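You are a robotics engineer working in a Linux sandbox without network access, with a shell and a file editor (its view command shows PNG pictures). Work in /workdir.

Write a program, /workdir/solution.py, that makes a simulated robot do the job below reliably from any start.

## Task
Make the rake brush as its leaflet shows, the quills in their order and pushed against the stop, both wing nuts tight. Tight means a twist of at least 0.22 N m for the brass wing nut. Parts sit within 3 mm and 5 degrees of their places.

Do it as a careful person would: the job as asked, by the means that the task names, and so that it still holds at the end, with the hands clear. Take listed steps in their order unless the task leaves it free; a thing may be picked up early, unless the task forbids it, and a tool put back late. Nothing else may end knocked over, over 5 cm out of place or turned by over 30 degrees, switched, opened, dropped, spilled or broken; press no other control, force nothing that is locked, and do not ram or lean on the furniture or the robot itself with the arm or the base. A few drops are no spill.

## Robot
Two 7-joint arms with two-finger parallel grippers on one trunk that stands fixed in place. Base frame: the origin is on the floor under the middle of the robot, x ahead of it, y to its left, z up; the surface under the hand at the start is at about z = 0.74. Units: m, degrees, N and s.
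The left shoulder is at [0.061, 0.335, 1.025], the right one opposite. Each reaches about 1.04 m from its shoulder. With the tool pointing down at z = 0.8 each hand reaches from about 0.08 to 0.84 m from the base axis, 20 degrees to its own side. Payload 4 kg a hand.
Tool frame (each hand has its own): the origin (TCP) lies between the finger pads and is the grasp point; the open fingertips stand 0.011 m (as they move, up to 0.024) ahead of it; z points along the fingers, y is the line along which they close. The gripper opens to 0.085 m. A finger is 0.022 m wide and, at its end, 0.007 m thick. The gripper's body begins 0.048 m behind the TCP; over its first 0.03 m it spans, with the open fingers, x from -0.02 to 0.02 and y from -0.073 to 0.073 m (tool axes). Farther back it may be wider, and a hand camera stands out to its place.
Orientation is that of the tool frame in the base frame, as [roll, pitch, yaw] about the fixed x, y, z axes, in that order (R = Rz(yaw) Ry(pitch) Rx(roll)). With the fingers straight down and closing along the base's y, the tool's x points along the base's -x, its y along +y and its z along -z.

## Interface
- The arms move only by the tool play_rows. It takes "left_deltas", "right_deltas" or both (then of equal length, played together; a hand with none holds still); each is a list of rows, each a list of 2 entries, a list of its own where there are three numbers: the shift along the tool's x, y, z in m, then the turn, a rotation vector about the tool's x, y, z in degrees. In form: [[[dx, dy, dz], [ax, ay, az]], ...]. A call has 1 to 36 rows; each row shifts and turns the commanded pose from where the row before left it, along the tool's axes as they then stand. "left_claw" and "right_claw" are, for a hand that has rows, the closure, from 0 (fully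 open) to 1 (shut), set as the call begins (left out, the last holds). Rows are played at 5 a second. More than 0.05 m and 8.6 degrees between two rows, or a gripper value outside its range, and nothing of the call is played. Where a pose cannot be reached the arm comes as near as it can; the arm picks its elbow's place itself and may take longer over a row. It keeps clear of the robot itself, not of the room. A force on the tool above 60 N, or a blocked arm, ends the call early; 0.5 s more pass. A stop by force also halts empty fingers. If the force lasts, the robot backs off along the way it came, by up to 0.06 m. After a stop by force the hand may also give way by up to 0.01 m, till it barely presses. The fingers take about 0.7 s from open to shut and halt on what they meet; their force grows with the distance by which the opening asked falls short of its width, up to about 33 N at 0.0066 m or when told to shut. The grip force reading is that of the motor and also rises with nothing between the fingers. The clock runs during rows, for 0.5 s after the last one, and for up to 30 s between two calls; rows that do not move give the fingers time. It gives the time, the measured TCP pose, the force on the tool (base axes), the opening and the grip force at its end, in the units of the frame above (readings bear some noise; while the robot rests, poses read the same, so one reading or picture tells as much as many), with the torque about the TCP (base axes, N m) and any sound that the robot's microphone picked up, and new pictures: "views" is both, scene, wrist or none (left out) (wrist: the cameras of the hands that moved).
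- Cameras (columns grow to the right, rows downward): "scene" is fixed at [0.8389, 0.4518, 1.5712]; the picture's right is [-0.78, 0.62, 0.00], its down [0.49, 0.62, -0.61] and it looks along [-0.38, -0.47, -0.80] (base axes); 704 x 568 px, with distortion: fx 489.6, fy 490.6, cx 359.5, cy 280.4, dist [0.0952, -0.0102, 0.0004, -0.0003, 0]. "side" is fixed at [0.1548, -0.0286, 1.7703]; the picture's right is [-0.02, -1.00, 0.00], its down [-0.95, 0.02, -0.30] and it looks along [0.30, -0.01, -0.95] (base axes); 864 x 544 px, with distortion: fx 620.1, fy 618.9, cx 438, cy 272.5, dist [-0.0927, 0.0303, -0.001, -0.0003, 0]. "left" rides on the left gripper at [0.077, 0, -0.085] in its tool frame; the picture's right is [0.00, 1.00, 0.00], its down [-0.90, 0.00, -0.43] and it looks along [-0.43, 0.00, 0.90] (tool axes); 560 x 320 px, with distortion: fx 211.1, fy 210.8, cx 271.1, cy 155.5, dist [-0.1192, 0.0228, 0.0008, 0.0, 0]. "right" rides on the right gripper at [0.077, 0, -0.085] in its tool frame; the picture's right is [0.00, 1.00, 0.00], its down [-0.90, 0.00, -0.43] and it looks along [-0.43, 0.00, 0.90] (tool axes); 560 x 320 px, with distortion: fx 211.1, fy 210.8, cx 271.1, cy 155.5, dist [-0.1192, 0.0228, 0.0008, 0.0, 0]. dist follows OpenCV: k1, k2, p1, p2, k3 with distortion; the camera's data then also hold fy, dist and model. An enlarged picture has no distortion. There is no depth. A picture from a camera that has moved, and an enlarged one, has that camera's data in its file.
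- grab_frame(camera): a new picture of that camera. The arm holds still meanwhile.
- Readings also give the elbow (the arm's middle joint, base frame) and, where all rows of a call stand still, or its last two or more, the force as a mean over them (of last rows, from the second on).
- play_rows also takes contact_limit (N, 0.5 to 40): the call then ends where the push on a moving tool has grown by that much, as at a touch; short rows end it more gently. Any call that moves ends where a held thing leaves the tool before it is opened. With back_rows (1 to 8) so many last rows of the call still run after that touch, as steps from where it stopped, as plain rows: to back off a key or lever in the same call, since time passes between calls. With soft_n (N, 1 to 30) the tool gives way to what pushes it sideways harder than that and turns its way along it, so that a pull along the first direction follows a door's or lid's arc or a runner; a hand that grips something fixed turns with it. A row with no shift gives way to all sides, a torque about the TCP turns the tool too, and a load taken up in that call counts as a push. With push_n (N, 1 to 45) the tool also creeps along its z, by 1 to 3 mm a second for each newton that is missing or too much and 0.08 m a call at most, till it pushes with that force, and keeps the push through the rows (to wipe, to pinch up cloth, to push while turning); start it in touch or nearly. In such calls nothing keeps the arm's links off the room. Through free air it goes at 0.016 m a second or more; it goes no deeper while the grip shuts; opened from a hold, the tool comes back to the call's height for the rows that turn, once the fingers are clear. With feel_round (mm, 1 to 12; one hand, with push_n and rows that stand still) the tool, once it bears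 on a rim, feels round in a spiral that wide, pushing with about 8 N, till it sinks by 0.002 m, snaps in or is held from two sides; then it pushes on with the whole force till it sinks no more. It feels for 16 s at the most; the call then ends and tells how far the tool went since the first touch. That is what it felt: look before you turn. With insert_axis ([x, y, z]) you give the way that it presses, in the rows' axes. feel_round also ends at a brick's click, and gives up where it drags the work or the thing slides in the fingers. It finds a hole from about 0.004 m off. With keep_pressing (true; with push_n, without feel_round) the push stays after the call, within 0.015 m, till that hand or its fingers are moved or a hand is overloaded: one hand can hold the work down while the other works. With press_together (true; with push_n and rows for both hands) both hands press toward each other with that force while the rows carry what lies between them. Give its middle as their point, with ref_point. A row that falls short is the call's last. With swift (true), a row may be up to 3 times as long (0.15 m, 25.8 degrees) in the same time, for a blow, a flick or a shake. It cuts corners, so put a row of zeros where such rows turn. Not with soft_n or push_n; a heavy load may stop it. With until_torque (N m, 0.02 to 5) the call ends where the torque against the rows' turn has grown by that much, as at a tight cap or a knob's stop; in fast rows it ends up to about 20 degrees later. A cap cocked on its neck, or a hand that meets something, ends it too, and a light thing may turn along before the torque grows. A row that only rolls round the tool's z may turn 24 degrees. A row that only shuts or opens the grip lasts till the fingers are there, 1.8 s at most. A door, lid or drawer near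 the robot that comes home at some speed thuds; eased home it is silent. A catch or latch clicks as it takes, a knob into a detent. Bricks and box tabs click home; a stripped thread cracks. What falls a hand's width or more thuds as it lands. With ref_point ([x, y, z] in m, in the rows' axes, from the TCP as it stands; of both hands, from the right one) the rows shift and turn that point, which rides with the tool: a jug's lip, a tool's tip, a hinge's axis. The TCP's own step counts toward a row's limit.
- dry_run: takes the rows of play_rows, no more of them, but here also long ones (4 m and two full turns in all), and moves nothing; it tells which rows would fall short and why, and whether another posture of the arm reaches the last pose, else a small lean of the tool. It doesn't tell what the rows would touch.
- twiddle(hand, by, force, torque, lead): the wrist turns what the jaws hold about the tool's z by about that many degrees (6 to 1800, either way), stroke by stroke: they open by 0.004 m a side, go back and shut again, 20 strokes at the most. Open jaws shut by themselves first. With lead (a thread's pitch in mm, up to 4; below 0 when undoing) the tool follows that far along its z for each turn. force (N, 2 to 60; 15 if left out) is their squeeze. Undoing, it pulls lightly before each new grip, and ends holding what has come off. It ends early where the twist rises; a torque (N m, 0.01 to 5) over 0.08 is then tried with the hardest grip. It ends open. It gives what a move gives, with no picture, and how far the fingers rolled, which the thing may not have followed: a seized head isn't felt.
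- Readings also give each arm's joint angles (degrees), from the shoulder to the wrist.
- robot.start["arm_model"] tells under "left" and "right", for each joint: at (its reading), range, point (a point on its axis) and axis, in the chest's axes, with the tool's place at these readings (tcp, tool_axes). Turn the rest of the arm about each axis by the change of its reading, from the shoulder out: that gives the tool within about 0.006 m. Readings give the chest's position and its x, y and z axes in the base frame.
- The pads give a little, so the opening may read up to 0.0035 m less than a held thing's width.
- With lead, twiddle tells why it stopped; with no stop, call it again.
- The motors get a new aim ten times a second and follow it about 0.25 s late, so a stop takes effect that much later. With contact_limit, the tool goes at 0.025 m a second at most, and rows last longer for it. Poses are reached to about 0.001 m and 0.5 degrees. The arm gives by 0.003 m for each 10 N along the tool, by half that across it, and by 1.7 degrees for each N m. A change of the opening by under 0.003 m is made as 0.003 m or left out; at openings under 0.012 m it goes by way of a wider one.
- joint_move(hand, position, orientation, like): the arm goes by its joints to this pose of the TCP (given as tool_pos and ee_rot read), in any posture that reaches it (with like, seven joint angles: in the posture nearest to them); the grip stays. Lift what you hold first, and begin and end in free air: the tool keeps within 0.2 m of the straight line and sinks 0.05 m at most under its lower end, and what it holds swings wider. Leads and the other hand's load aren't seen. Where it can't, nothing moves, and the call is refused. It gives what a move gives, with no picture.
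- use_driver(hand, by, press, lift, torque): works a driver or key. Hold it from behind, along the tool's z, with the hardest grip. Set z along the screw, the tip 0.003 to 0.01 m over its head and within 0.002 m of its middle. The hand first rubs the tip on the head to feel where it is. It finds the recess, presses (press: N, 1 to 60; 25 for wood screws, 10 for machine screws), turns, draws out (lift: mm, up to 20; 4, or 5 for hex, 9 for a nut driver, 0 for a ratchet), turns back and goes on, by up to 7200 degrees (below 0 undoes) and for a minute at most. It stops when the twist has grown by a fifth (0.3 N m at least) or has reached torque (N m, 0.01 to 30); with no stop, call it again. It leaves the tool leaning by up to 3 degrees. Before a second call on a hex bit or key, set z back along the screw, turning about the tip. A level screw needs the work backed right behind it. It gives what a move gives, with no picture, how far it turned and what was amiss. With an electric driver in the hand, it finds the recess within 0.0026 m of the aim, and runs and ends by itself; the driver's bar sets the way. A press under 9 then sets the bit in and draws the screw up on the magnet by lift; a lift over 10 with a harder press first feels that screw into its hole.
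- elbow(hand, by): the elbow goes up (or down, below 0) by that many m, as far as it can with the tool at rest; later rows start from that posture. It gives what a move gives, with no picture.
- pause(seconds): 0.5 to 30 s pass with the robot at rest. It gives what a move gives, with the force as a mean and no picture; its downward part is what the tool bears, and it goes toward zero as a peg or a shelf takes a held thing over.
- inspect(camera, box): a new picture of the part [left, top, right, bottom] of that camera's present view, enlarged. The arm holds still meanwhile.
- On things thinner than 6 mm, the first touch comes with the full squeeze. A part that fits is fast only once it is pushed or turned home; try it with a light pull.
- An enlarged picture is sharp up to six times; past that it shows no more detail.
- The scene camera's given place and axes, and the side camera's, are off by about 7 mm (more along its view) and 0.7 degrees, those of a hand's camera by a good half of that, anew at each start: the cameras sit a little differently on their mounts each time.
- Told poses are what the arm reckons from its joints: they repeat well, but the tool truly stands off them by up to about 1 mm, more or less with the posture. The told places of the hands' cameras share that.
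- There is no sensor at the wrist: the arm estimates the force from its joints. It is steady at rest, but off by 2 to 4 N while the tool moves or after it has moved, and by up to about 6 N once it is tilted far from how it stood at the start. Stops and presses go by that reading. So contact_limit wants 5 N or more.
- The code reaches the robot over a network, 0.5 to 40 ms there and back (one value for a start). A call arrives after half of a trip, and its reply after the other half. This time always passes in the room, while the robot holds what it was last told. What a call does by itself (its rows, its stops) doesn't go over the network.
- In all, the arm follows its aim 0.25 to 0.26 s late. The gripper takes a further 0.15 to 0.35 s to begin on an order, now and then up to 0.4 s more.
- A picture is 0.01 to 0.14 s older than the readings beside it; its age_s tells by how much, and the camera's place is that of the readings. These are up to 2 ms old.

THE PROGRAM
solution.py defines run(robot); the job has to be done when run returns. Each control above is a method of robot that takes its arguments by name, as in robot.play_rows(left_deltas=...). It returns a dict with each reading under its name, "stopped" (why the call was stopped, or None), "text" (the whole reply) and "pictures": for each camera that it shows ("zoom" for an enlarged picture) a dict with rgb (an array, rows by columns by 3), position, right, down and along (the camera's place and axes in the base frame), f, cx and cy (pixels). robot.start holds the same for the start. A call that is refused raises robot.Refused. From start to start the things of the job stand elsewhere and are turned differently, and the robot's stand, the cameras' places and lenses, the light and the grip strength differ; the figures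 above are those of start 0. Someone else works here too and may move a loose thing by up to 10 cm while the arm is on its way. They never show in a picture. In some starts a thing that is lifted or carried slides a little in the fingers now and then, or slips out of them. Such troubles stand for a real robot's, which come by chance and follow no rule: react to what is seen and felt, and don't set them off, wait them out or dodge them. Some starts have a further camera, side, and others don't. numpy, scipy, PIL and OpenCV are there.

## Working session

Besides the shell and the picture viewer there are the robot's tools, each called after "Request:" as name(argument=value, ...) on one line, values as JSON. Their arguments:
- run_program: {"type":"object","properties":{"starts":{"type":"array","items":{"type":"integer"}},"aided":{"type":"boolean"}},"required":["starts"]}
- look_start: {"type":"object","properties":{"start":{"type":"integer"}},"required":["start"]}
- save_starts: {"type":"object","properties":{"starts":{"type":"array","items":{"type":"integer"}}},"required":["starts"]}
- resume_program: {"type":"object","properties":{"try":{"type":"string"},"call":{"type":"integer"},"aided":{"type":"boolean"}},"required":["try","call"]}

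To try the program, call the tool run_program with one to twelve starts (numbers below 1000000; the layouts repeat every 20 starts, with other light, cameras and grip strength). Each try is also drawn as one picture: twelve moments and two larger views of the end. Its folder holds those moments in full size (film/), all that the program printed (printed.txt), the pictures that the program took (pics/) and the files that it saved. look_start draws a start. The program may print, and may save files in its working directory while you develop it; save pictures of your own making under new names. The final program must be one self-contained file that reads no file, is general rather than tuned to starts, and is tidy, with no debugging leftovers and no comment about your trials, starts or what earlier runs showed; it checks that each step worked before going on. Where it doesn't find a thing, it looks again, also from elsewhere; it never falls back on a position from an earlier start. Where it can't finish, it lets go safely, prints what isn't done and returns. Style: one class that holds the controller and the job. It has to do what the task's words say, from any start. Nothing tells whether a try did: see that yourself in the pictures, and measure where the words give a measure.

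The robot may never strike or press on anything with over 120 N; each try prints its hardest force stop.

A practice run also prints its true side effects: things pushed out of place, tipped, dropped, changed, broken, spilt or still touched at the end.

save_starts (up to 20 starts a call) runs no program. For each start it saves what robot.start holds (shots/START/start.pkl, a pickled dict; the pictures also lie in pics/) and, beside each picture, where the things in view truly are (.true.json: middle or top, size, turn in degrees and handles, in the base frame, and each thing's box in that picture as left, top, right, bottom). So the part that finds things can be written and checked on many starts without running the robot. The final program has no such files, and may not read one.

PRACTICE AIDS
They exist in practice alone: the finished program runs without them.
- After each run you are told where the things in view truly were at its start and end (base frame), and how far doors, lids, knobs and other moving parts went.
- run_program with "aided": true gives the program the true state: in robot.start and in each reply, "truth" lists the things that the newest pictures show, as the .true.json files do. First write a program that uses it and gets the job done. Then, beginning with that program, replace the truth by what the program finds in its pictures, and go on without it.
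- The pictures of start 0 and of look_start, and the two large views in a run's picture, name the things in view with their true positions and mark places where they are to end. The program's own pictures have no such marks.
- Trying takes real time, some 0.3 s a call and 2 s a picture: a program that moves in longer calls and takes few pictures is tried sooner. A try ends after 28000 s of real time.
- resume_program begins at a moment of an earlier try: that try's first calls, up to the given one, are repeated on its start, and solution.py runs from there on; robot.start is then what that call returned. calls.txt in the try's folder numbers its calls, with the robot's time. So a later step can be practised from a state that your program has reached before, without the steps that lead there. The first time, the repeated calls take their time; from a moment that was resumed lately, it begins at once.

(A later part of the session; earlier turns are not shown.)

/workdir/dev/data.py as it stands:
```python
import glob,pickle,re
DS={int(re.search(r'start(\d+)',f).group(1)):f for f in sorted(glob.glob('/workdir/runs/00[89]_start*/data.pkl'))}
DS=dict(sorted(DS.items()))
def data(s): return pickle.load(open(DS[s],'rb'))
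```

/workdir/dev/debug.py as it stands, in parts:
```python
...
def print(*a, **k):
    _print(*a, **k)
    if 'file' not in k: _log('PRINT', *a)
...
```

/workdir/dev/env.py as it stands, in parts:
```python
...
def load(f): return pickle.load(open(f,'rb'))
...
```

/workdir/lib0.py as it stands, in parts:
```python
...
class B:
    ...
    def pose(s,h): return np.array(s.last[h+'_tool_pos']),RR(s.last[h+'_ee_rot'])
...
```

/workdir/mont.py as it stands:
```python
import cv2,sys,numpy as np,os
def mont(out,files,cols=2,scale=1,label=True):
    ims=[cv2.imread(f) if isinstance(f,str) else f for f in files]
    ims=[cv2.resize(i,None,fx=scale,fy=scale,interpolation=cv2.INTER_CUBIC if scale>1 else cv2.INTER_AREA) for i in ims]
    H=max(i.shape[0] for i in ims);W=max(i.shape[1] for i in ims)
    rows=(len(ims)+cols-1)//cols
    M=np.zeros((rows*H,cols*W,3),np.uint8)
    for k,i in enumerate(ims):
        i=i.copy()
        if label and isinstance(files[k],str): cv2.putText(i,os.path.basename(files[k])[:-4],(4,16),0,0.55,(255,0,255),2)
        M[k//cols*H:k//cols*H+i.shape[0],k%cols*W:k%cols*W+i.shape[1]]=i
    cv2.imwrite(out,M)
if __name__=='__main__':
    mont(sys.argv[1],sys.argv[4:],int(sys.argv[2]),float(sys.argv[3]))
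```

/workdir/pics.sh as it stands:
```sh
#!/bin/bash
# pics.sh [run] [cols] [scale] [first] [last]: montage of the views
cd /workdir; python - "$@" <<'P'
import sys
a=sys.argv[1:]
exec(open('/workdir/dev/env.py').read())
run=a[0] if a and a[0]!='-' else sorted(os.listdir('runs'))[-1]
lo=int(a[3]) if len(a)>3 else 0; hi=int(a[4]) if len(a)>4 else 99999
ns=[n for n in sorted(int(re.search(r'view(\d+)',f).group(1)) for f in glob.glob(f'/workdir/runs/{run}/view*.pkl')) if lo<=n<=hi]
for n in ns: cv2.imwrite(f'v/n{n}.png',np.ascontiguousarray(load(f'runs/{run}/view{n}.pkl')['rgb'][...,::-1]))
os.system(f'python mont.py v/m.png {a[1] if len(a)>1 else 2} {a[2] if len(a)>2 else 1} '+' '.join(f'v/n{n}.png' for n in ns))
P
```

```bash
cd /workdir; grep -v "fit[0-9].*share 0.[0-3].*" runs/027_start24/log.txt | sed -n '/== start_nut left/,$p' | cut -c1-170 | head -120
```

```text
[160] == start_nut left
[162] fit098 lying wing nut views [162] share 0.98 d -1.3 -0.1 0.0 -1.9 -0.0 8.9 at 347.2 137.0 7.0 yaw -51.1 lean -0.1 roll -1.9
[162] fit099 tilted wing nut views [162] share 0.65 d -1.0 1.9 0.0 0.0 0.0 -1.3 at 348.9 136.0 11.1 yaw -51.3 lean 0.0 roll 0.0
[162] == stand_nut lying wing nut
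[164] fit100 lying wing nut views [162, 164] share 0.96 d 0.1 -0.5 0.3 1.0 0.0 0.5 at 346.9 136.6 7.3 yaw -50.6 lean -0.2 roll -0.9
[165] move left miss -0.7 0.3 -0.0 0.1 -0.1 0.1 F -1.3 0.5 -0.1 j 44 40 10 113 -6 37 21
[166] opening left 0.0 -> 34.0
[169] move left miss 0.2 -0.3 0.1 0.1 0.1 0.2 F -0.8 -0.1 -0.3 j -30 70 -39 103 -12 50 133
[170] opening left 46.0 -> 46.5
[175] fit101 wing nut views [175] share 0.93 d -0.8 0.4 0.0 0.0 0.0 -0.4 at 375.3 137.5 0.0 yaw 59.6 lean 0.0 roll 0.0
[177] fit104 wing nut views [175, 177] share 0.81 d 0.0 -0.7 0.3 0.0 0.0 0.1 at 375.9 137.1 0.3 yaw 59.7 lean 0.0 roll 0.0
[178] move left miss 0.4 -0.3 -0.4 0.1 0.1 -0.1 F -1.0 -0.7 -0.4 j 56 39 34 122 -42 32 -50
[179] opening left 0.0 -> 34.0
[181] STOP play_rows stopped in row 9 (left hand): the force on the tool changed by as much as was asked; the commanded pose now lies on the row's line, as far along as t
[181] touch left miss 0.2 0.5 -5.7 -0.2 0.1 -0.0 F -2.0 0.3 -0.4
[183] fit105 wing nut views [183] share 1.00 d 1.2 -0.1 0.0 0.0 -0.0 1.5 at 556.5 51.8 58.0 yaw -9.6 lean 0.0 roll 0.1
[183] fit106 paddle views [183] share 0.93 d 0.2 -0.5 0.0 0.0 0.0 0.2 at 535.6 -45.8 0.0 yaw -100.9 lean 0.0 roll 0.0
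[184] move left miss -0.1 0.0 0.4 0.2 0.0 0.0 F 0.1 -1.0 -0.3 j 41 48 21 78 -18 57 -4
[185] fit107 wing nut views [185] share 1.00 d -0.3 0.1 0.0 0.0 0.0 -0.5 at 554.1 52.6 51.6 yaw -11.4 lean 0.0 roll 0.2
[185] fit108 paddle views [185] share 0.94 d -0.0 -0.1 0.0 0.0 0.0 0.0 at 535.5 -45.8 0.0 yaw -100.9 lean 0.0 roll 0.0
[186] move left miss -0.2 -0.2 0.3 0.2 0.0 0.0 F 0.5 -0.4 -0.7 j 41 48 21 78 -18 57 -4
[187] STOP play_rows stopped in row 4 (left hand): the force on the tool changed by as much as was asked; the commanded pose now lies on the row's line, as far along as t
[187] touch left miss 0.1 0.3 -3.8 -0.0 0.0 0.0 F 0.0 0.0 -0.6
[188] roll 140 t 332.2 z 75.4 yaw 28.1 F -2.2 -0.2 4.2 Tz 0.05 open 34.0 j7 111.2 oF -0.7 0.2 0.2
[189] opening left 46.0 -> 46.5
[190] move left miss -0.5 0.4 4.9 0.1 0.1 -0.0 F -1.5 0.4 -0.3 j 19 47 -18 76 16 58 112
[192] fit109 paddle views [192] share 0.95 d 0.3 -0.2 0.0 0.0 0.0 0.0 at 535.2 -46.0 0.0 yaw -100.9 lean 0.0 roll 0.0
[192] fit113 wing nut views [192] share 0.98 d -0.0 -0.1 2.1 0.0 0.0 39.0 at 554.1 52.0 44.6 yaw 28.1 lean 0.0 roll 0.0
[192] fit114 wing nut views [192] share 0.98 d -0.1 -0.1 2.1 0.0 0.0 9.4 at 554.1 52.1 44.6 yaw 28.5 lean 0.0 roll 0.0
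[192] fit115 wing nut views [192] share 0.98 d -0.1 -0.0 2.1 0.0 0.0 -20.3 at 554.1 52.1 44.6 yaw 28.8 lean 0.0 roll 0.0
[192] levels {'left': np.float64(44.60254262398677)}
[192] == start_nut right
[196] fit116 wing nut views [196] share 0.83 d -0.1 -2.4 0.0 0.0 0.0 3.8 at 425.8 -145.6 0.0 yaw 53.8 lean 0.0 roll 0.0
[198] PRINT Setback: the wing nut is not where it was
[198] == get_bearings
[209] fit121 paddle views [207] share 1.00 d 1.5 1.0 -1.1 0.0 0.0 -1.3 at 534.8 -45.7 -1.1 yaw -101.3 lean 0.0 roll 0.0
[209] fit124 paddle views [207] share 1.00 d -0.3 -0.6 -1.1 0.0 0.0 -0.4 at 534.6 -45.6 -1.1 yaw -101.3 lean 0.0 roll 0.0
[211] fit125 paddle views [211] share 0.99 d 0.5 -1.4 0.0 0.0 0.0 0.2 at 533.3 -45.9 0.0 yaw -101.2 lean 0.0 roll 0.0
[211] fit126 red clamp bar views [211] share 0.99 d -0.4 -0.4 0.9 0.0 -0.1 -0.0 at 533.0 -45.5 28.9 yaw -101.2 lean 0.1 roll 0.0
[211] fit127 pine quill views [211] share 0.85 d -0.0 -0.7 0.0 0.0 0.0 0.5 at 487.3 -117.0 16.0 yaw -10.7 lean 0.0 roll 0.0
[211] fit128 flax quill views [211] share 0.89 d 0.0 -0.7 0.0 0.0 0.0 0.5 at 492.4 -91.6 16.0 yaw -10.6 lean 0.0 roll 0.0
[211] fit129 iris quill views [211] share 0.90 d 0.5 0.0 0.0 0.0 0.0 0.3 at 498.1 -65.5 16.0 yaw -10.9 lean 0.0 roll 0.0
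[211] fit130 coconut quill views [211] share 0.89 d 0.3 0.1 0.0 0.0 0.0 0.0 at 502.9 -39.8 16.0 yaw -11.1 lean 0.0 roll 0.0
[211] fit131 iris quill views [211] share 0.91 d 0.2 0.9 0.0 0.0 0.0 -0.2 at 507.9 -13.5 16.0 yaw -11.3 lean 0.0 roll 0.0
[211] fit132 flax quill views [211] share 0.91 d 0.3 0.4 0.0 0.0 0.0 -0.1 at 513.0 11.5 16.0 yaw -11.3 lean 0.0 roll 0.0
[211] fit133 pine quill views [211] share 0.91 d 0.6 1.0 0.0 0.0 0.0 -0.7 at 518.5 37.5 16.0 yaw -11.8 lean 0.0 roll 0.0
[215] fit134 paddle views [215] share 0.99 d -0.2 2.0 0.0 0.0 0.0 0.3 at 535.3 -46.1 0.0 yaw -100.9 lean 0.0 roll 0.0
[215] fit139 wing nut views [215] share 0.98 d -0.1 -0.1 2.3 0.0 0.0 9.5 at 554.1 52.0 44.8 yaw 28.6 lean 0.0 roll 0.0
[215] fit140 wing nut views [215] share 0.98 d -0.1 -0.1 2.3 0.0 0.0 -20.3 at 554.1 52.0 44.8 yaw 28.9 lean 0.0 roll 0.0
[215] levels {'left': np.float64(44.754623105770165)}
[219] fit141 paddle views [219] share 0.95 d 0.2 -2.6 0.0 0.0 0.0 -0.5 at 532.7 -45.7 0.0 yaw -101.4 lean 0.0 roll 0.0
[219] levels {'left': np.float64(44.754623105770165)}
[219] == start_nut right
[221] fit148 wing nut views [221] share 0.94 d -0.5 1.5 0.0 0.0 0.0 5.4 at 394.7 -51.2 0.0 yaw 45.4 lean 0.0 roll 0.0
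[223] fit151 wing nut views [221, 223] share 0.94 d -0.1 -0.5 1.5 0.0 0.0 -0.1 at 394.9 -51.6 1.5 yaw 45.3 lean 0.0 roll 0.0
[224] STOP play_rows stopped in row 6 (right hand): the force on the tool changed by as much as was asked; the commanded pose now lies on the row's line, as far along as 
[224] PRINT Setback: stopped in row 6 (right hand): the force on the tool changed by as much as was asked; the commanded pose now lies on the row's line, as far along as 
[224] == get_bearings
[235] fit152 paddle views [233] share 1.00 d 1.1 1.9 -1.0 0.0 0.0 -1.4 at 535.7 -45.4 -1.0 yaw -101.4 lean 0.0 roll 0.0
[235] fit155 paddle views [233] share 1.00 d -0.8 2.6 -0.8 0.0 0.0 -0.0 at 535.5 -45.5 -0.8 yaw -101.5 lean 0.0 roll 0.0
[237] fit156 paddle views [237] share 0.98 d 1.0 -2.2 0.0 0.0 0.0 0.2 at 533.4 -45.9 0.0 yaw -101.2 lean 0.0 roll 0.0
[237] fit157 red clamp bar views [237] share 1.00 d -0.4 -0.4 0.8 0.0 -0.1 -0.0 at 533.1 -45.5 28.8 yaw -101.2 lean 0.1 roll 0.0
[237] fit158 pine quill views [237] share 0.92 d -0.2 -0.7 0.0 0.0 0.0 0.5 at 487.3 -117.0 16.0 yaw -10.6 lean 0.0 roll 0.0
[237] fit159 flax quill views [237] share 0.94 d 0.1 -0.8 0.0 0.0 0.0 0.6 at 492.6 -91.7 16.0 yaw -10.5 lean 0.0 roll 0.0
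[237] fit160 iris quill views [237] share 0.89 d 0.5 0.1 0.0 0.0 0.0 0.2 at 498.2 -65.4 16.0 yaw -11.0 lean 0.0 roll 0.0
[237] fit161 coconut quill views [237] share 0.95 d 0.4 0.1 0.0 0.0 0.0 0.1 at 503.0 -39.8 16.0 yaw -11.0 lean 0.0 roll 0.0
[237] fit162 iris quill views [237] share 0.85 d 0.1 0.9 0.0 0.0 0.0 -0.1 at 508.0 -13.5 16.0 yaw -11.2 lean 0.0 roll 0.0
[237] fit163 flax quill views [237] share 0.92 d 0.3 0.3 0.0 0.0 0.0 0.1 at 513.1 11.4 16.0 yaw -11.0 lean 0.0 roll 0.0
[237] fit164 pine quill views [237] share 0.91 d 0.5 1.0 0.0 0.0 0.0 -0.7 at 518.4 37.6 16.0 yaw -11.9 lean 0.0 roll 0.0
[241] fit165 paddle views [241] share 1.00 d -0.4 1.9 0.0 0.0 0.0 0.3 at 535.4 -45.9 0.0 yaw -100.8 lean 0.0 roll 0.0
[241] fit169 wing nut views [241] share 0.91 d -0.0 -0.1 2.0 0.0 0.0 39.1 at 554.1 52.2 44.5 yaw 28.2 lean 0.0 roll 0.0
[241] fit170 wing nut views [241] share 0.93 d -0.1 -0.1 2.0 0.0 0.0 9.4 at 554.1 52.2 44.5 yaw 28.5 lean 0.0 roll 0.0
[241] fit171 wing nut views [241] share 0.93 d -0.1 -0.1 2.0 0.0 0.0 -20.3 at 554.1 52.2 44.5 yaw 28.8 lean 0.0 roll 0.0
[241] levels {'left': np.float64(44.49039322340986)}
[245] fit172 paddle views [245] share 0.96 d 0.4 -2.4 0.0 0.0 0.0 -0.6 at 532.9 -45.8 0.0 yaw -101.4 lean 0.0 roll 0.0
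[245] levels {'left': np.float64(44.49039322340986)}
[245] == start_nut right
[249] fit179 wing nut views [249] share 0.91 d 0.2 0.6 0.0 0.0 0.0 -4.7 at 397.6 -51.4 0.0 yaw 45.3 lean 0.0 roll 0.0
[249] == stand_nut wing nut
[251] fit182 wing nut views [249, 251] share 0.85 d -0.2 -0.3 1.1 0.0 0.0 0.0 at 397.7 -51.8 1.1 yaw 45.3 lean 0.0 roll 0.0
[252] STOP play_rows stopped in row 6 (left hand): the force on the tool changed by as much as was asked; the commanded pose now lies on the row's line, as far along as t
[252] PRINT Setback: stopped in row 6 (left hand): the force on the tool changed by as much as was asked; the commanded pose now lies on the row's line, as far along as t
[252] == get_bearings
[261] fit183 paddle views [259] share 1.00 d 1.1 1.0 -1.5 0.0 0.0 -1.3 at 534.7 -45.2 -1.5 yaw -101.3 lean 0.0 roll 0.0
[261] fit186 paddle views [259] share 1.00 d -0.9 1.8 -1.5 0.0 0.0 0.1 at 534.9 -45.3 -1.5 yaw -101.3 lean 0.0 roll 0.0
[263] fit187 paddle views [263] share 0.99 d 1.1 -1.1 0.0 0.0 0.0 0.0 at 533.5 -46.1 0.0 yaw -101.2 lean 0.0 roll 0.0
[263] fit188 red clamp bar views [263] share 1.00 d -0.5 -0.3 1.2 -0.0 0.2 0.0 at 533.2 -45.5 29.2 yaw -101.2 lean -0.2 roll 0.0
[263] fit189 pine quill views [263] share 0.88 d 0.2 -0.5 0.0 0.0 0.0 0.4 at 487.7 -117.0 16.0 yaw -10.8 lean 0.0 roll 0.0
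[263] fit190 flax quill views [263] share 0.88 d 0.2 -0.7 0.0 0.0 0.0 0.7 at 492.7 -91.7 16.0 yaw -10.6 lean 0.0 roll 0.0
[263] fit191 iris quill views [263] share 0.91 d 0.6 0.1 0.0 0.0 0.0 0.3 at 498.3 -65.5 16.0 yaw -11.0 lean 0.0 roll 0.0
[263] fit192 coconut quill views [263] share 0.95 d 0.0 0.1 0.0 0.0 0.0 0.2 at 502.8 -39.9 16.0 yaw -11.1 lean 0.0 roll 0.0
[263] fit193 iris quill views [263] share 0.89 d 0.2 0.8 0.0 0.0 0.0 -0.0 at 508.2 -13.7 16.0 yaw -11.3 lean 0.0 roll 0.0
[263] fit194 flax quill views [263] share 0.91 d 0.4 0.4 0.0 0.0 0.0 -0.0 at 513.3 11.3 16.0 yaw -11.2 lean 0.0 roll 0.0
[263] fit195 pine quill views [263] share 0.95 d 0.5 0.9 0.0 0.0 0.0 -0.6 at 518.6 37.3 16.0 yaw -11.9 lean 0.0 roll 0.0
[267] fit196 paddle views [267] share 0.96 d -0.4 2.3 0.0 0.0 0.0 0.4 at 535.8 -46.1 0.0 yaw -100.8 lean 0.0 roll 0.0
[267] fit200 wing nut views [267] share 0.98 d -0.0 -0.1 2.0 0.0 0.0 39.2 at 554.5 52.0 44.5 yaw 28.4 lean 0.0 roll 0.0
[267] fit201 wing nut views [267] share 0.98 d -0.1 -0.1 1.9 0.0 0.0 9.5 at 554.5 52.0 44.4 yaw 28.7 lean 0.0 roll 0.0
[267] fit202 wing nut views [267] share 0.98 d -0.1 -0.1 2.0 0.0 0.0 -20.3 at 554.5 52.0 44.5 yaw 28.9 lean 0.0 roll 0.0
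[267] levels {'left': np.float64(44.46970343913525)}
[271] fit203 paddle views [271] share 0.96 d 0.2 -3.2 0.0 0.0 0.0 -0.5 at 532.6 -45.7 0.0 yaw -101.3 lean 0.0 roll 0.0
[271] levels {'left': np.float64(44.46970343913525)}
[271] == start_nut right
[274] move left miss -2.0 -3.1 0.3 0.0 0.0 0.4 F -2.0 0.2 -1.5 j 78 36 23 102 -5 47 -95
[275] fit210 wing nut views [275] share 0.90 d -0.1 -2.2 0.0 0.0 0.0 5.4 at 397.3 -51.8 0.0 yaw 45.4 lean 0.0 roll 0.0
[275] == stand_nut wing nut
[277] fit213 wing nut views [275, 277] share 0.90 d -0.0 -0.1 0.1 0.0 0.0 -0.0 at 397.3 -51.9 0.1 yaw 45.4 lean 0.0 roll 0.0
[278] STOP play_rows stopped in row 5 (left hand): the force on the tool changed by as much as was asked; the commanded pose now lies on the row's line, as far along as t
[278] PRINT Setback: stopped in row 5 (left hand): the force on the tool changed by as much as was asked; the commanded pose now lies on the row's line, as far along as t
[278] == get_bearings
[287] fit214 paddle views [285] share 1.00 d 1.1 0.8 -1.0 0.0 0.0 -1.2 at 534.6 -45.3 -1.0 yaw -101.2 lean 0.0 roll 0.0
[287] fit217 paddle views [285] share 1.00 d -0.7 2.0 -1.1 0.0 0.0 0.1 at 534.7 -45.3 -1.1 yaw -101.3 lean 0.0 roll 0.0
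[289] fit218 paddle views [289] share 0.99 d 0.6 -0.7 0.0 0.0 0.0 0.0 at 533.8 -45.7 0.0 yaw -101.2 lean 0.0 roll 0.0
[289] fit219 red clamp bar views [289] share 1.00 d -0.7 -0.4 0.8 0.0 -0.4 0.1 at 533.5 -44.9 28.8 yaw -101.2 lean 0.4 roll -0.0
[289] fit220 pine quill views [289] share 0.89 d 0.2 -0.5 0.0 0.0 0.0 0.4 at 488.0 -116.7 16.0 yaw -10.8 lean 0.0 roll 0.0
[289] fit221 flax quill views [289] share 0.86 d -0.0 -0.8 0.0 0.0 0.0 0.7 at 492.8 -91.4 16.0 yaw -10.5 lean 0.0 roll 0.0
[289] fit222 iris quill views [289] share 0.91 d 0.2 0.1 0.0 0.0 0.0 0.2 at 498.3 -65.1 16.0 yaw -11.0 lean 0.0 roll 0.0
[289] fit223 coconut quill views [289] share 0.95 d 0.0 0.2 0.0 0.0 0.0 0.0 at 503.2 -39.5 16.0 yaw -11.2 lean 0.0 roll 0.0
[289] fit224 iris quill views [289] share 0.94 d 0.2 0.8 0.0 0.0 0.0 -0.0 at 508.5 -13.4 16.0 yaw -11.2 lean 0.0 roll 0.0
[289] fit225 flax quill views [289] share 0.91 d 0.1 0.4 0.0 0.0 0.0 0.0 at 513.4 11.7 16.0 yaw -11.2 lean 0.0 roll 0.0
[289] fit226 pine quill views [289] share 0.94 d 0.6 1.1 0.0 0.0 0.0 -0.8 at 519.1 37.8 16.0 yaw -12.0 lean 0.0 roll 0.0
```

```bash
cd /workdir && ./pics.sh 027_start24 2 0.9 221 223 && cp v/m.png v/m24.png; cat > flt.sh <<'E'
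#!/bin/bash
# flt.sh run from to : condensed log between two call numbers
cd /workdir; awk -v a=$2 -v b=$3 '{n=substr($1,2)+0} n>=a && n<=b' runs/$1/log.txt | grep -v -E "fit[0-9]+ .*share 0.[0-3]|quill views|paddle views" | sed -e 's/the force on the tool changed by as much as was asked.*/contact/' -e 's/; the commanded pose.*//' -e 's/np.float64//g' | awk '{k=$1 $3 $4 $5; if ($2 ~ /^fit/ && k==last) next; last=k; print}' | cut -c1-${4:-150}
E
chmod +x flt.sh; ./flt.sh 027_start28 140 290
```

```text
[141] == lay_strip 7
[145] fit069 cork strip views [145] share 0.99 d 0.8 -0.3 -0.9 0.0 -0.5 -1.2 at 423.2 216.4 11.1 yaw 174.8 lean 0.5 roll 0.0
[147] fit070 cork strip views [145, 147] share 0.98 d 1.4 0.4 1.3 -0.0 1.1 -0.2 at 421.7 216.1 12.4 yaw 174.6 lean -0.6 roll 0.0
[148] move left miss 0.3 0.2 -0.7 -0.2 0.2 -0.2 F -0.8 2.6 -1.2 j 8 37 -12 115 14 29 -25
[149] opening left 0.0 -> 22.0
[151] fit071 cork strip views [151] share 0.93 d 0.3 0.3 0.4 -0.0 -0.1 0.3 at 547.6 14.9 58.2 yaw 94.4 lean 0.0 roll 0.1
[152] move left miss -0.1 -0.3 0.7 -0.1 -0.0 -0.2 F 0.0 1.4 -0.6 j 19 56 -33 70 30 63 32
[153] fit073 cork strip views [153] share 0.92 d 0.3 0.2 0.2 -0.0 -0.2 0.0 at 546.9 17.0 50.5 yaw 94.5 lean 0.2 roll 0.1
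[154] move left miss -0.3 -0.6 0.3 -0.1 -0.1 0.2 F 0.2 3.0 0.2 j 19 58 -32 71 32 60 32
[155] opening left 30.0 -> 30.0
[158] fit076 cork strip views [158] share 0.83 d 0.4 0.5 0.6 -0.0 0.2 -0.1 at 547.5 16.3 22.6 yaw -86.0 lean -0.2 roll -0.0
[158] == lay_strip 8
[160] fit084 red clamp bar views [160] share 0.99 d 0.7 -2.6 -5.3 0.0 -0.4 -0.4 at 573.5 356.6 -1.3 yaw 175.6 lean 0.4 roll 0.0
[162] fit085 red clamp bar views [160, 162] share 1.00 d 0.8 0.9 2.6 -0.0 0.4 -0.1 at 572.6 355.7 1.3 yaw 175.4 lean 0.0 roll 0.0
[163] move left miss -0.3 -0.3 -0.1 -0.1 -0.1 -0.3 F 0.4 2.8 -0.3 j -8 49 -10 88 10 44 -1
[164] opening left 0.0 -> 22.0
[166] fit086 red clamp bar views [166] share 0.99 d 0.4 0.3 0.0 -0.0 -0.0 0.6 at 546.1 16.6 57.4 yaw 94.5 lean 0.2 roll -0.2
[167] move left miss 0.1 0.4 1.2 0.2 -0.2 -0.0 F -0.6 2.3 -0.2 j 20 54 -29 71 27 62 35
[168] fit088 red clamp bar views [168] share 0.99 d 0.1 0.1 0.0 0.0 -0.1 0.0 at 546.9 16.3 49.9 yaw 93.6 lean 0.3 roll -0.2
[169] move left miss 0.5 0.0 -0.8 0.3 -0.1 0.1 F 0.0 0.9 2.2 j 20 55 -28 72 28 59 34
[170] opening left 30.0 -> 30.0
[173] fit091 red clamp bar views [173] share 0.99 d 0.0 -0.2 2.7 -0.0 1.2 -0.2 at 546.4 16.8 30.7 yaw -86.2 lean -1.2 roll -0.0
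[173] == start_nut left
[175] fit099 wing nut views [175] share 0.77 d 0.2 -0.2 0.0 0.0 0.0 5.8 at 357.8 52.3 0.0 yaw 175.8 lean 0.0 roll 0.0
[177] fit102 wing nut views [175, 177] share 0.68 d 0.2 0.9 1.6 0.0 0.0 -0.0 at 357.5 51.4 1.6 yaw 175.8 lean 0.0 roll 0.0
[178] move left miss 0.2 -0.4 0.1 -0.1 -0.2 -0.3 F 0.2 1.6 0.3 j 37 38 -8 114 9 29 -48
[179] opening left 0.0 -> 34.0
[181] STOP play_rows stopped in row 7 (left hand): contact
[181] touch left miss 0.0 0.5 -9.5 0.2 -0.1 0.1 F 0.0 2.2 1.5
[183] fit103 wing nut views [183] share 0.89 d 3.8 -1.5 -0.0 0.0 0.0 1.3 at 535.2 117.6 58.1 yaw -174.4 lean -0.0 roll -0.2
[184] move left miss -0.5 -0.3 0.5 0.2 -0.1 -0.2 F -0.4 1.3 -0.7 j 19 43 -8 86 7 51 -32
[185] fit105 wing nut views [185] share 0.98 d -0.0 0.1 0.0 0.0 0.0 0.8 at 538.6 116.3 51.5 yaw -174.8 lean 0.1 roll -0.2
[186] move left miss 0.3 -0.2 0.6 0.2 -0.1 0.0 F 1.5 1.8 -0.2 j 19 44 -8 86 7 51 -32
[187] touch left miss 0.7 0.1 -2.4 0.2 0.0 0.0 F -1.9 2.1 3.4
[188] roll 140 t 326.2 z 78.0 yaw 42.4 F -0.1 0.6 5.4 Tz 0.15 open 34.0 j7 84.2 oF -0.1 1.1 1.1
[189] opening left 46.0 -> 46.4
[190] move left miss -1.1 1.7 4.1 -0.5 0.1 -0.1 F 0.6 -0.8 -0.3 j 0 49 -44 84 37 61 86
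[192] levels {}
[192] PRINT Setback: the wing nut has not stayed on its stud
[192] == get_bearings
[203] fit119 red clamp bar views [203] share 0.96 d -0.2 -0.4 2.0 0.0 0.9 -0.2 at 547.8 14.5 30.0 yaw -86.4 lean -0.9 roll -0.0
[206] move left miss 0.2 -0.6 2.4 0.2 0.0 0.1 F 0.6 1.6 -0.6 j 30 42 10 86 -8 52 -21
[207] levels {}
[211] levels {}
[211] == start_nut left
[215] fit141 wing nut views [215] share 0.95 d 0.5 -2.6 0.0 0.0 0.0 -0.4 at 303.3 25.7 0.0 yaw 19.6 lean 0.0 roll 0.0
[217] PRINT Setback: the wing nut is not where it was
[217] == get_bearings
[228] fit150 red clamp bar views [228] share 0.97 d -0.3 -0.3 2.2 0.0 0.8 -0.2 at 547.8 14.8 30.2 yaw -86.4 lean -0.8 roll -0.0
[232] levels {}
[236] levels {}
[236] == start_nut left
[238] fit172 wing nut views [238] share 0.90 d -0.2 -1.1 0.0 0.0 0.0 3.2 at 368.2 60.9 0.0 yaw 23.2 lean 0.0 roll 0.0
[238] == stand_nut wing nut
[240] fit175 wing nut views [238, 240] share 0.91 d -0.1 0.0 0.5 0.0 0.0 -0.1 at 368.1 60.9 0.5 yaw 23.1 lean 0.0 roll 0.0
[241] move right miss 0.4 -0.1 -0.3 -0.0 0.1 0.0 F 0.2 0.9 -0.2 j 44 46 -13 95 14 40 -40
[242] opening right 0.0 -> 34.0
[245] move right miss -0.5 -0.5 0.0 0.2 0.1 -0.0 F -0.1 0.8 0.2 j 17 45 -36 112 42 38 40
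[246] opening right 46.0 -> 46.4
[252] move left miss -1.1 -0.2 2.3 0.2 -0.4 -0.1 F 0.0 0.4 -0.7 j 36 31 -30 116 31 30 -27
[253] fit176 wing nut views [253] share 0.92 d 0.6 -1.8 0.0 0.0 0.0 0.3 at 369.3 -54.6 0.0 yaw 120.3 lean 0.0 roll 0.0
[255] fit179 wing nut views [253, 255] share 0.55 d -0.1 1.1 -0.1 0.0 0.0 0.1 at 368.4 -55.2 -0.1 yaw 120.4 lean 0.0 roll 0.0
[256] move left miss 0.3 -0.4 -0.1 -0.1 -0.0 0.3 F 1.5 0.6 0.3 j 33 49 -29 96 32 44 -17
[257] opening left 0.0 -> 34.0
[259] STOP play_rows stopped in row 8 (left hand): contact
[259] touch left miss 0.5 0.1 -9.3 -0.0 0.2 0.3 F 0.3 0.8 2.3
[261] fit180 wing nut views [261] share 0.63 d 2.1 -1.9 0.0 0.0 -0.0 0.8 at 538.7 116.7 58.2 yaw -175.4 lean 0.3 roll -0.0
[262] move left miss 0.4 -0.0 -2.9 -0.1 -0.1 -0.4 F -1.0 2.0 4.2 j 14 44 -16 86 14 52 -39
[263] fit182 wing nut views [263] share 0.67 d 0.1 0.3 -0.0 -0.0 0.0 0.6 at 539.4 115.9 54.9 yaw -174.8 lean 0.1 roll 0.1
[265] move left miss 1.8 1.1 -3.2 -0.0 0.3 0.2 F 1.0 0.1 14.1 j 14 44 -16 86 14 52 -38
[266] touch left miss -0.8 2.9 1.4 -0.2 0.0 -0.2 F 2.0 -3.1 11.8
[267] roll 140 t 489.3 z 71.7 yaw 42.8 F -1.0 -1.8 5.5 Tz -0.07 open 33.5 j7 80.0 oF 1.5 -0.2 1.2
[268] opening left 46.0 -> 46.0
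[269] move left miss -1.7 0.8 3.3 0.8 -0.0 -0.0 F 0.5 1.7 0.6 j -3 52 -50 86 42 63 81
[271] levels {}
[271] PRINT Setback: the wing nut has not stayed on its stud
[271] == get_bearings
[282] fit196 red clamp bar views [282] share 0.97 d -0.7 -5.9 13.1 0.0 -7.5 -3.4 at 542.2 15.3 41.1 yaw -89.5 lean 7.5 roll 0.2
[282] == lay_strip 7
[282] PRINT Setback: the cork strip is not to be seen
[282] == get_bearings
```

View /workdir/v/m24.png

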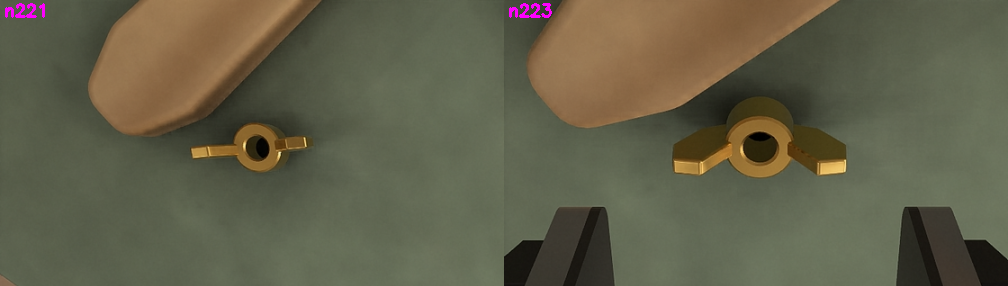

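```bash
cd /workdir && python - <<'P'
exec(open('/workdir/dev/env.py').read())
for n in (158,173,177,183,185,192,203,261):
    v=load(f'runs/027_start28/view{n}.pkl')
    cv2.imwrite(f'v/n{n}.png',np.ascontiguousarray(v['rgb'][...,::-1]))
    print(n,[(t['name'][:8],t['centre'],t['yaw'],t['tilt']) for t in v['truth'] if any(k in t['name'] for k in('nut','cork','bar '[:3]+'','paddle')) and 'rest' not in t['name']])
os.system('python mont.py v/m.png 2 1 '+' '.join(f'v/n{n}.png' for n in (158,173,177,183,185,192,203,261)))
P
```

```text
158 [('rake bru', [0.483, 0.011, 0.764], -86.0, 0), ('coconut ', [0.58, 0.018, 0.756], -86.0, 90), ('cork str', [0.548, 0.016, 0.765], -86.0, 0), ('red clam', [0.573, 0.354, 0.746], -5.0, 0), ('brass wi', [0.358, 0.051, 0.749], -94.0, 0), ('brass wi', [0.304, 0.026, 0.749], -71.0, 0)]
173 [('rake bru', [0.483, 0.011, 0.764], -86.0, 0), ('coconut ', [0.58, 0.018, 0.756], -87.0, 90), ('cork str', [0.547, 0.015, 0.767], -86.0, 2), ('red clam', [0.547, 0.015, 0.776], -86.0, 2), ('brass wi', [0.358, 0.051, 0.749], -94.0, 0), ('brass wi', [0.304, 0.026, 0.749], -71.0, 0)]
177 [('rake bru', [0.483, 0.011, 0.764], -86.0, 0), ('coconut ', [0.58, 0.018, 0.756], -87.0, 90), ('cork str', [0.547, 0.015, 0.767], -86.0, 2), ('red clam', [0.547, 0.015, 0.776], -86.0, 2), ('brass wi', [0.358, 0.051, 0.749], -94.0, 0), ('brass wi', [0.304, 0.026, 0.749], -71.0, 0)]
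183 [('rake bru', [0.483, 0.011, 0.764], -86.0, 0), ('coconut ', [0.58, 0.018, 0.756], -87.0, 90), ('cork str', [0.547, 0.015, 0.767], -86.0, 2), ('red clam', [0.547, 0.015, 0.776], -86.0, 2), ('brass wi', [0.54, 0.117, 0.811], -85.0, 2), ('brass wi', [0.304, 0.026, 0.749], -71.0, 0)]
185 [('rake bru', [0.483, 0.011, 0.764], -86.0, 0), ('coconut ', [0.58, 0.018, 0.756], -87.0, 90), ('cork str', [0.547, 0.015, 0.767], -86.0, 2), ('red clam', [0.547, 0.015, 0.776], -86.0, 2), ('brass wi', [0.543, 0.115, 0.804], -87.0, 2), ('brass wi', [0.304, 0.026, 0.749], -71.0, 0)]
192 [('rake bru', [0.483, 0.011, 0.764], -86.0, 0), ('coconut ', [0.58, 0.018, 0.756], -87.0, 90), ('cork str', [0.547, 0.015, 0.767], -86.0, 2), ('red clam', [0.547, 0.015, 0.776], -86.0, 3), ('brass wi', [0.543, 0.109, 0.795], 138.0, 24), ('brass wi', [0.304, 0.026, 0.749], -71.0, 0)]
203 [('rake bru', [0.483, 0.011, 0.764], -86.0, 0), ('coconut ', [0.58, 0.018, 0.756], -87.0, 90), ('cork str', [0.547, 0.015, 0.767], -86.0, 2), ('red clam', [0.547, 0.015, 0.776], -86.0, 3), ('brass wi', [0.543, 0.109, 0.795], 138.0, 24), ('brass wi', [0.304, 0.026, 0.749], -71.0, 0)]
261 [('rake bru', [0.483, 0.011, 0.764], -86.0, 0), ('coconut ', [0.58, 0.018, 0.756], -87.0, 90), ('cork str', [0.547, 0.015, 0.767], -86.0, 3), ('red clam', [0.547, 0.015, 0.776], -86.0, 3), ('brass wi', [0.54, 0.109, 0.795], 143.0, 26), ('brass wi', [0.543, 0.116, 0.811], 94.0, 1)]
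```

View /workdir/v/m.png

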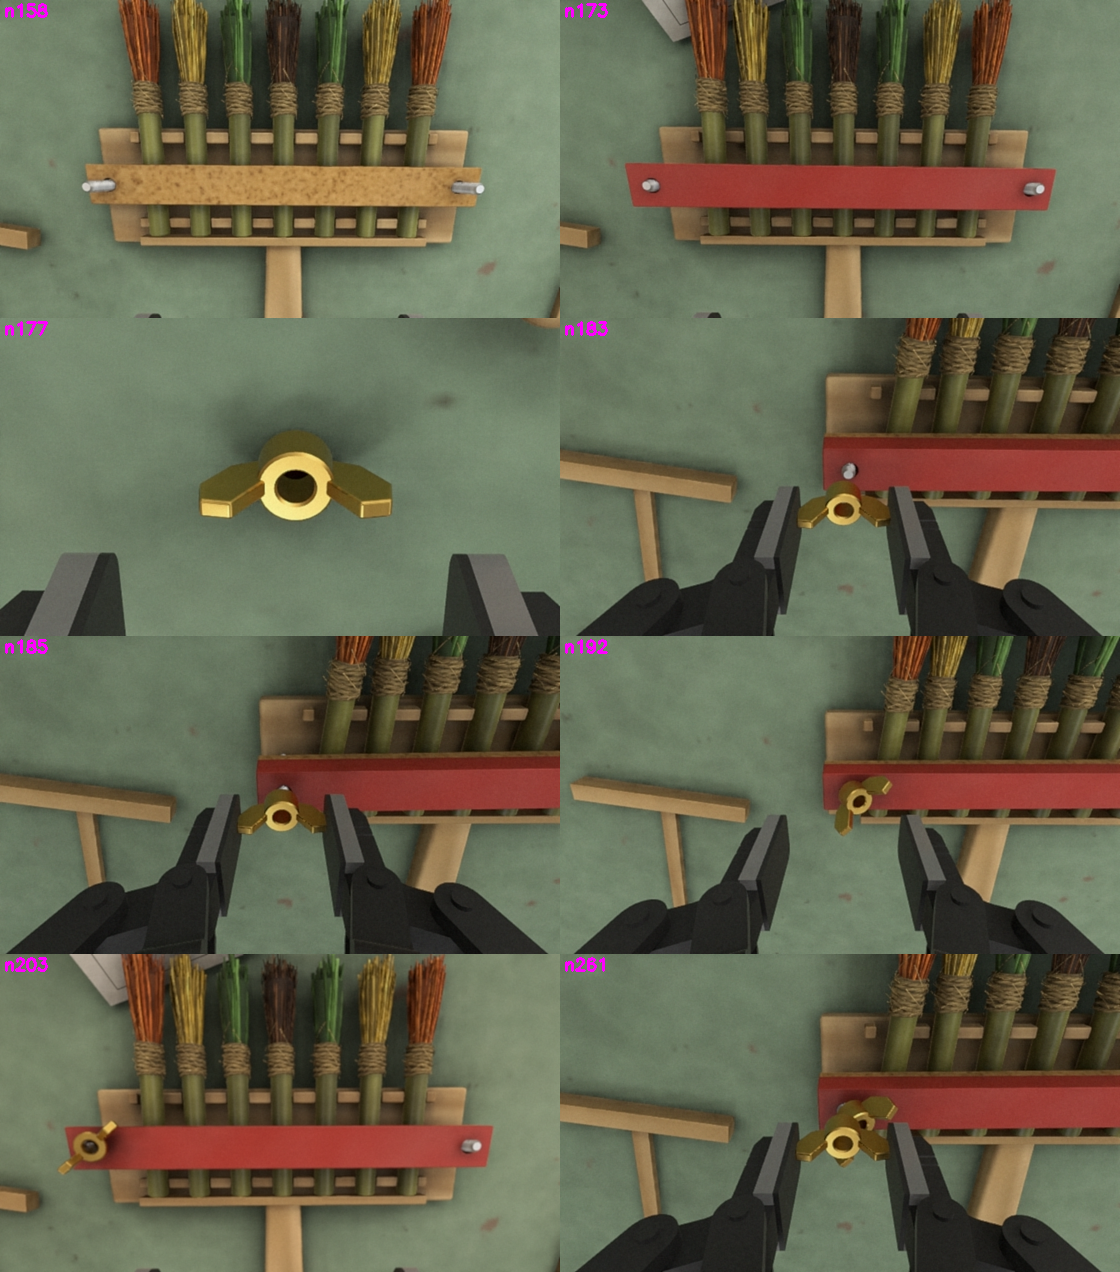

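```bash
cd /workdir && python - <<'P'
exec(open('/workdir/dev/env.py').read())
for n in (140,158,166,168,173,203):
    try: v=load(f'runs/027_start28/view{n}.pkl')
    except Exception as e: print(n,'none'); continue
    cv2.imwrite(f'v/n{n}.png',np.ascontiguousarray(v['rgb'][...,::-1]))
    print(n,[(t['name'][:4],t['centre'],t['yaw'],t['tilt'],t['foot_top_z']) for t in v['truth'] if any(k in t['name'] for k in('cork','clamp','pine')) and 'rest' not in t['name']])
os.system('python mont.py v/m.png 2 1 '+' '.join(f'v/n{n}.png' for n in (166,168)))
P
grep -A22 -E "^\[(169|170|171)\]" runs/027_start28/text.txt | grep -E "^\[|left_(force|ft|tool|open|grasp)|stopped|sound|heard" | cut -c1-200; ls runs/027_start28/film | head -20
```

```text
140 none
158 [('pine', [0.585, -0.06, 0.756], -86.0, 90, [0.744, 0.768]), ('pine', [0.575, 0.095, 0.756], -87.0, 90, [0.744, 0.768]), ('cork', [0.548, 0.016, 0.765], -86.0, 0, [0.762, 0.768]), ('red ', [0.573, 0.354, 0.746], -5.0, 0, [0.74, 0.752])]
166 [('pine', [0.585, -0.06, 0.756], -86.0, 90, [0.744, 0.768]), ('pine', [0.575, 0.091, 0.763], -75.0, 84, [0.743, 0.782]), ('cork', [0.547, 0.016, 0.767], -86.0, 6, [0.761, 0.773]), ('red ', [0.547, 0.015, 0.802], -86.0, 0, [0.796, 0.808])]
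168 [('pine', [0.585, -0.06, 0.756], -86.0, 90, [0.744, 0.768]), ('pine', [0.575, 0.091, 0.763], -75.0, 84, [0.743, 0.782]), ('cork', [0.547, 0.016, 0.767], -86.0, 6, [0.761, 0.773]), ('red ', [0.548, 0.015, 0.795], -86.0, 0, [0.789, 0.801])]
173 [('pine', [0.585, -0.06, 0.756], -86.0, 90, [0.744, 0.767]), ('pine', [0.575, 0.091, 0.763], -75.0, 84, [0.743, 0.782]), ('cork', [0.547, 0.015, 0.767], -86.0, 2, [0.761, 0.773]), ('red ', [0.547, 0.015, 0.776], -86.0, 2, [0.767, 0.785])]
203 [('pine', [0.585, -0.06, 0.756], -86.0, 90, [0.744, 0.767]), ('pine', [0.575, 0.091, 0.763], -75.0, 84, [0.743, 0.782]), ('cork', [0.547, 0.015, 0.767], -86.0, 2, [0.761, 0.773]), ('red ', [0.547, 0.015, 0.776], -86.0, 3, [0.767, 0.785])]
[169] play_rows {'left_deltas': 6, 'contact_limit': 10} 
left_tool_pos: [0.5487, -0.0017, 0.7982]
left_force: [0.0, 0.9, 2.2]
left_ft_torque: [0.02, -0.07, 0.08]
left_opening: 0.022
left_grasp_force: 25.8
[170] play_rows {'left_deltas': 1, 'left_claw': 0.6470588235294118} 
left_tool_pos: [0.5481, -0.0013, 0.7973]
left_force: [-0.3, 1.3, 0.7]
left_ft_torque: [-0.19, -0.05, 0.14]
left_opening: 0.03
left_grasp_force: 0.1
[171] play_rows {'left_deltas': 3} 
left_tool_pos: [0.5486, -0.0008, 0.8279]
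left_force: [-1.3, -0.1, -1.7]
left_ft_torque: [0.12, -0.18, -0.08]
left_opening: 0.03
left_grasp_force: 0.0
[172] play_rows {'left_deltas': 15, 'left_claw': 0.0} 
00_0s.png
01_30s.png
02_65s.png
03_96s.png
04_124s.png
05_167s.png
06_223s.png
07_280s.png
08_348s.png
09_434s.png
10_539s.png
11_651s.png
```

View /workdir/v/m.png

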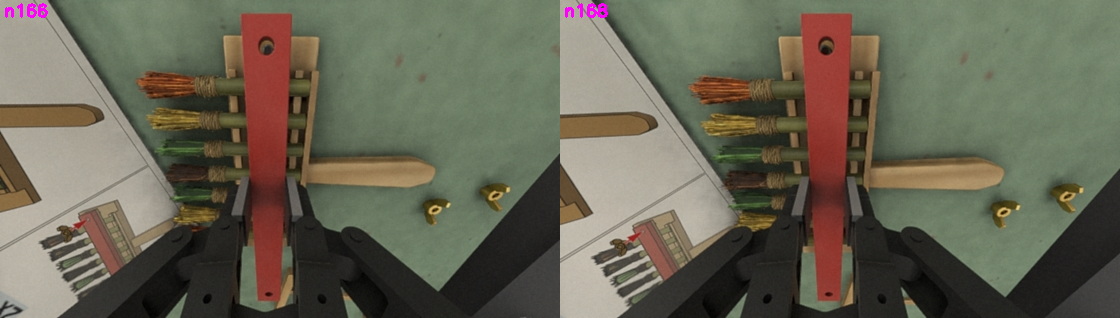

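```bash
cd /workdir && python - <<'P'
exec(open('/workdir/dev/env.py').read())
ns=sorted(int(re.search(r'view(\d+)',f).group(1)) for f in glob.glob('runs/027_start28/view*.pkl'))
last=None
for n in ns:
    v=load(f'runs/027_start28/view{n}.pkl')
    x=[(t['name'][:12],t['centre'],t['yaw'],t['tilt'],t['foot_top_z']) for t in v['truth'] if 'leaflet' in t['name']]
    if x!=last and x: print(n,x); last=x
for n in (160,162):
    v=load(f'runs/027_start28/view{n}.pkl')
    print(n,[(t['name'][:4],t['centre'],t['yaw'],t['tilt'],t['foot_top_z']) for t in v['truth'] if any(k in t['name'] for k in('cork','clamp','pine')) and 'rest' not in t['name']])
P
python mont.py v/m.png 2 0.8 runs/027_start28/film/06_223s.png runs/027_start28/film/07_280s.png runs/027_start28/film/08_348s.png runs/027_start28/film/11_651s.png; sed -n 158,168p runs/027_start28/calls.txt | cut -c1-120
```

```text
5 [('rake brush l', [0.77, 0.095, 0.873], -82.0, 0, [0.74, 1.005])]
166 [('rake brush l', [0.787, -0.04, 0.873], -68.0, 0, [0.74, 1.005])]
160 [('pine', [0.585, -0.06, 0.756], -86.0, 90, [0.744, 0.768]), ('pine', [0.575, 0.095, 0.756], -87.0, 90, [0.744, 0.768]), ('cork', [0.548, 0.016, 0.765], -86.0, 0, [0.762, 0.768]), ('red ', [0.573, 0.354, 0.746], -5.0, 0, [0.74, 0.752])]
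162 [('pine', [0.585, -0.06, 0.756], -86.0, 90, [0.744, 0.768]), ('pine', [0.575, 0.095, 0.756], -87.0, 90, [0.744, 0.768]), ('cork', [0.548, 0.016, 0.765], -86.0, 0, [0.762, 0.768]), ('red ', [0.573, 0.354, 0.746], -5.0, 0, [0.74, 0.752])]
158 280.1 s inspect
159 283.4 s play_rows
160 283.4 s inspect
161 285.9 s play_rows
162 285.9 s inspect
163 287.9 s play_rows
164 289.2 s play_rows
165 293.4 s play_rows
166 293.4 s inspect
167 294.5 s play_rows
168 294.5 s inspect
```

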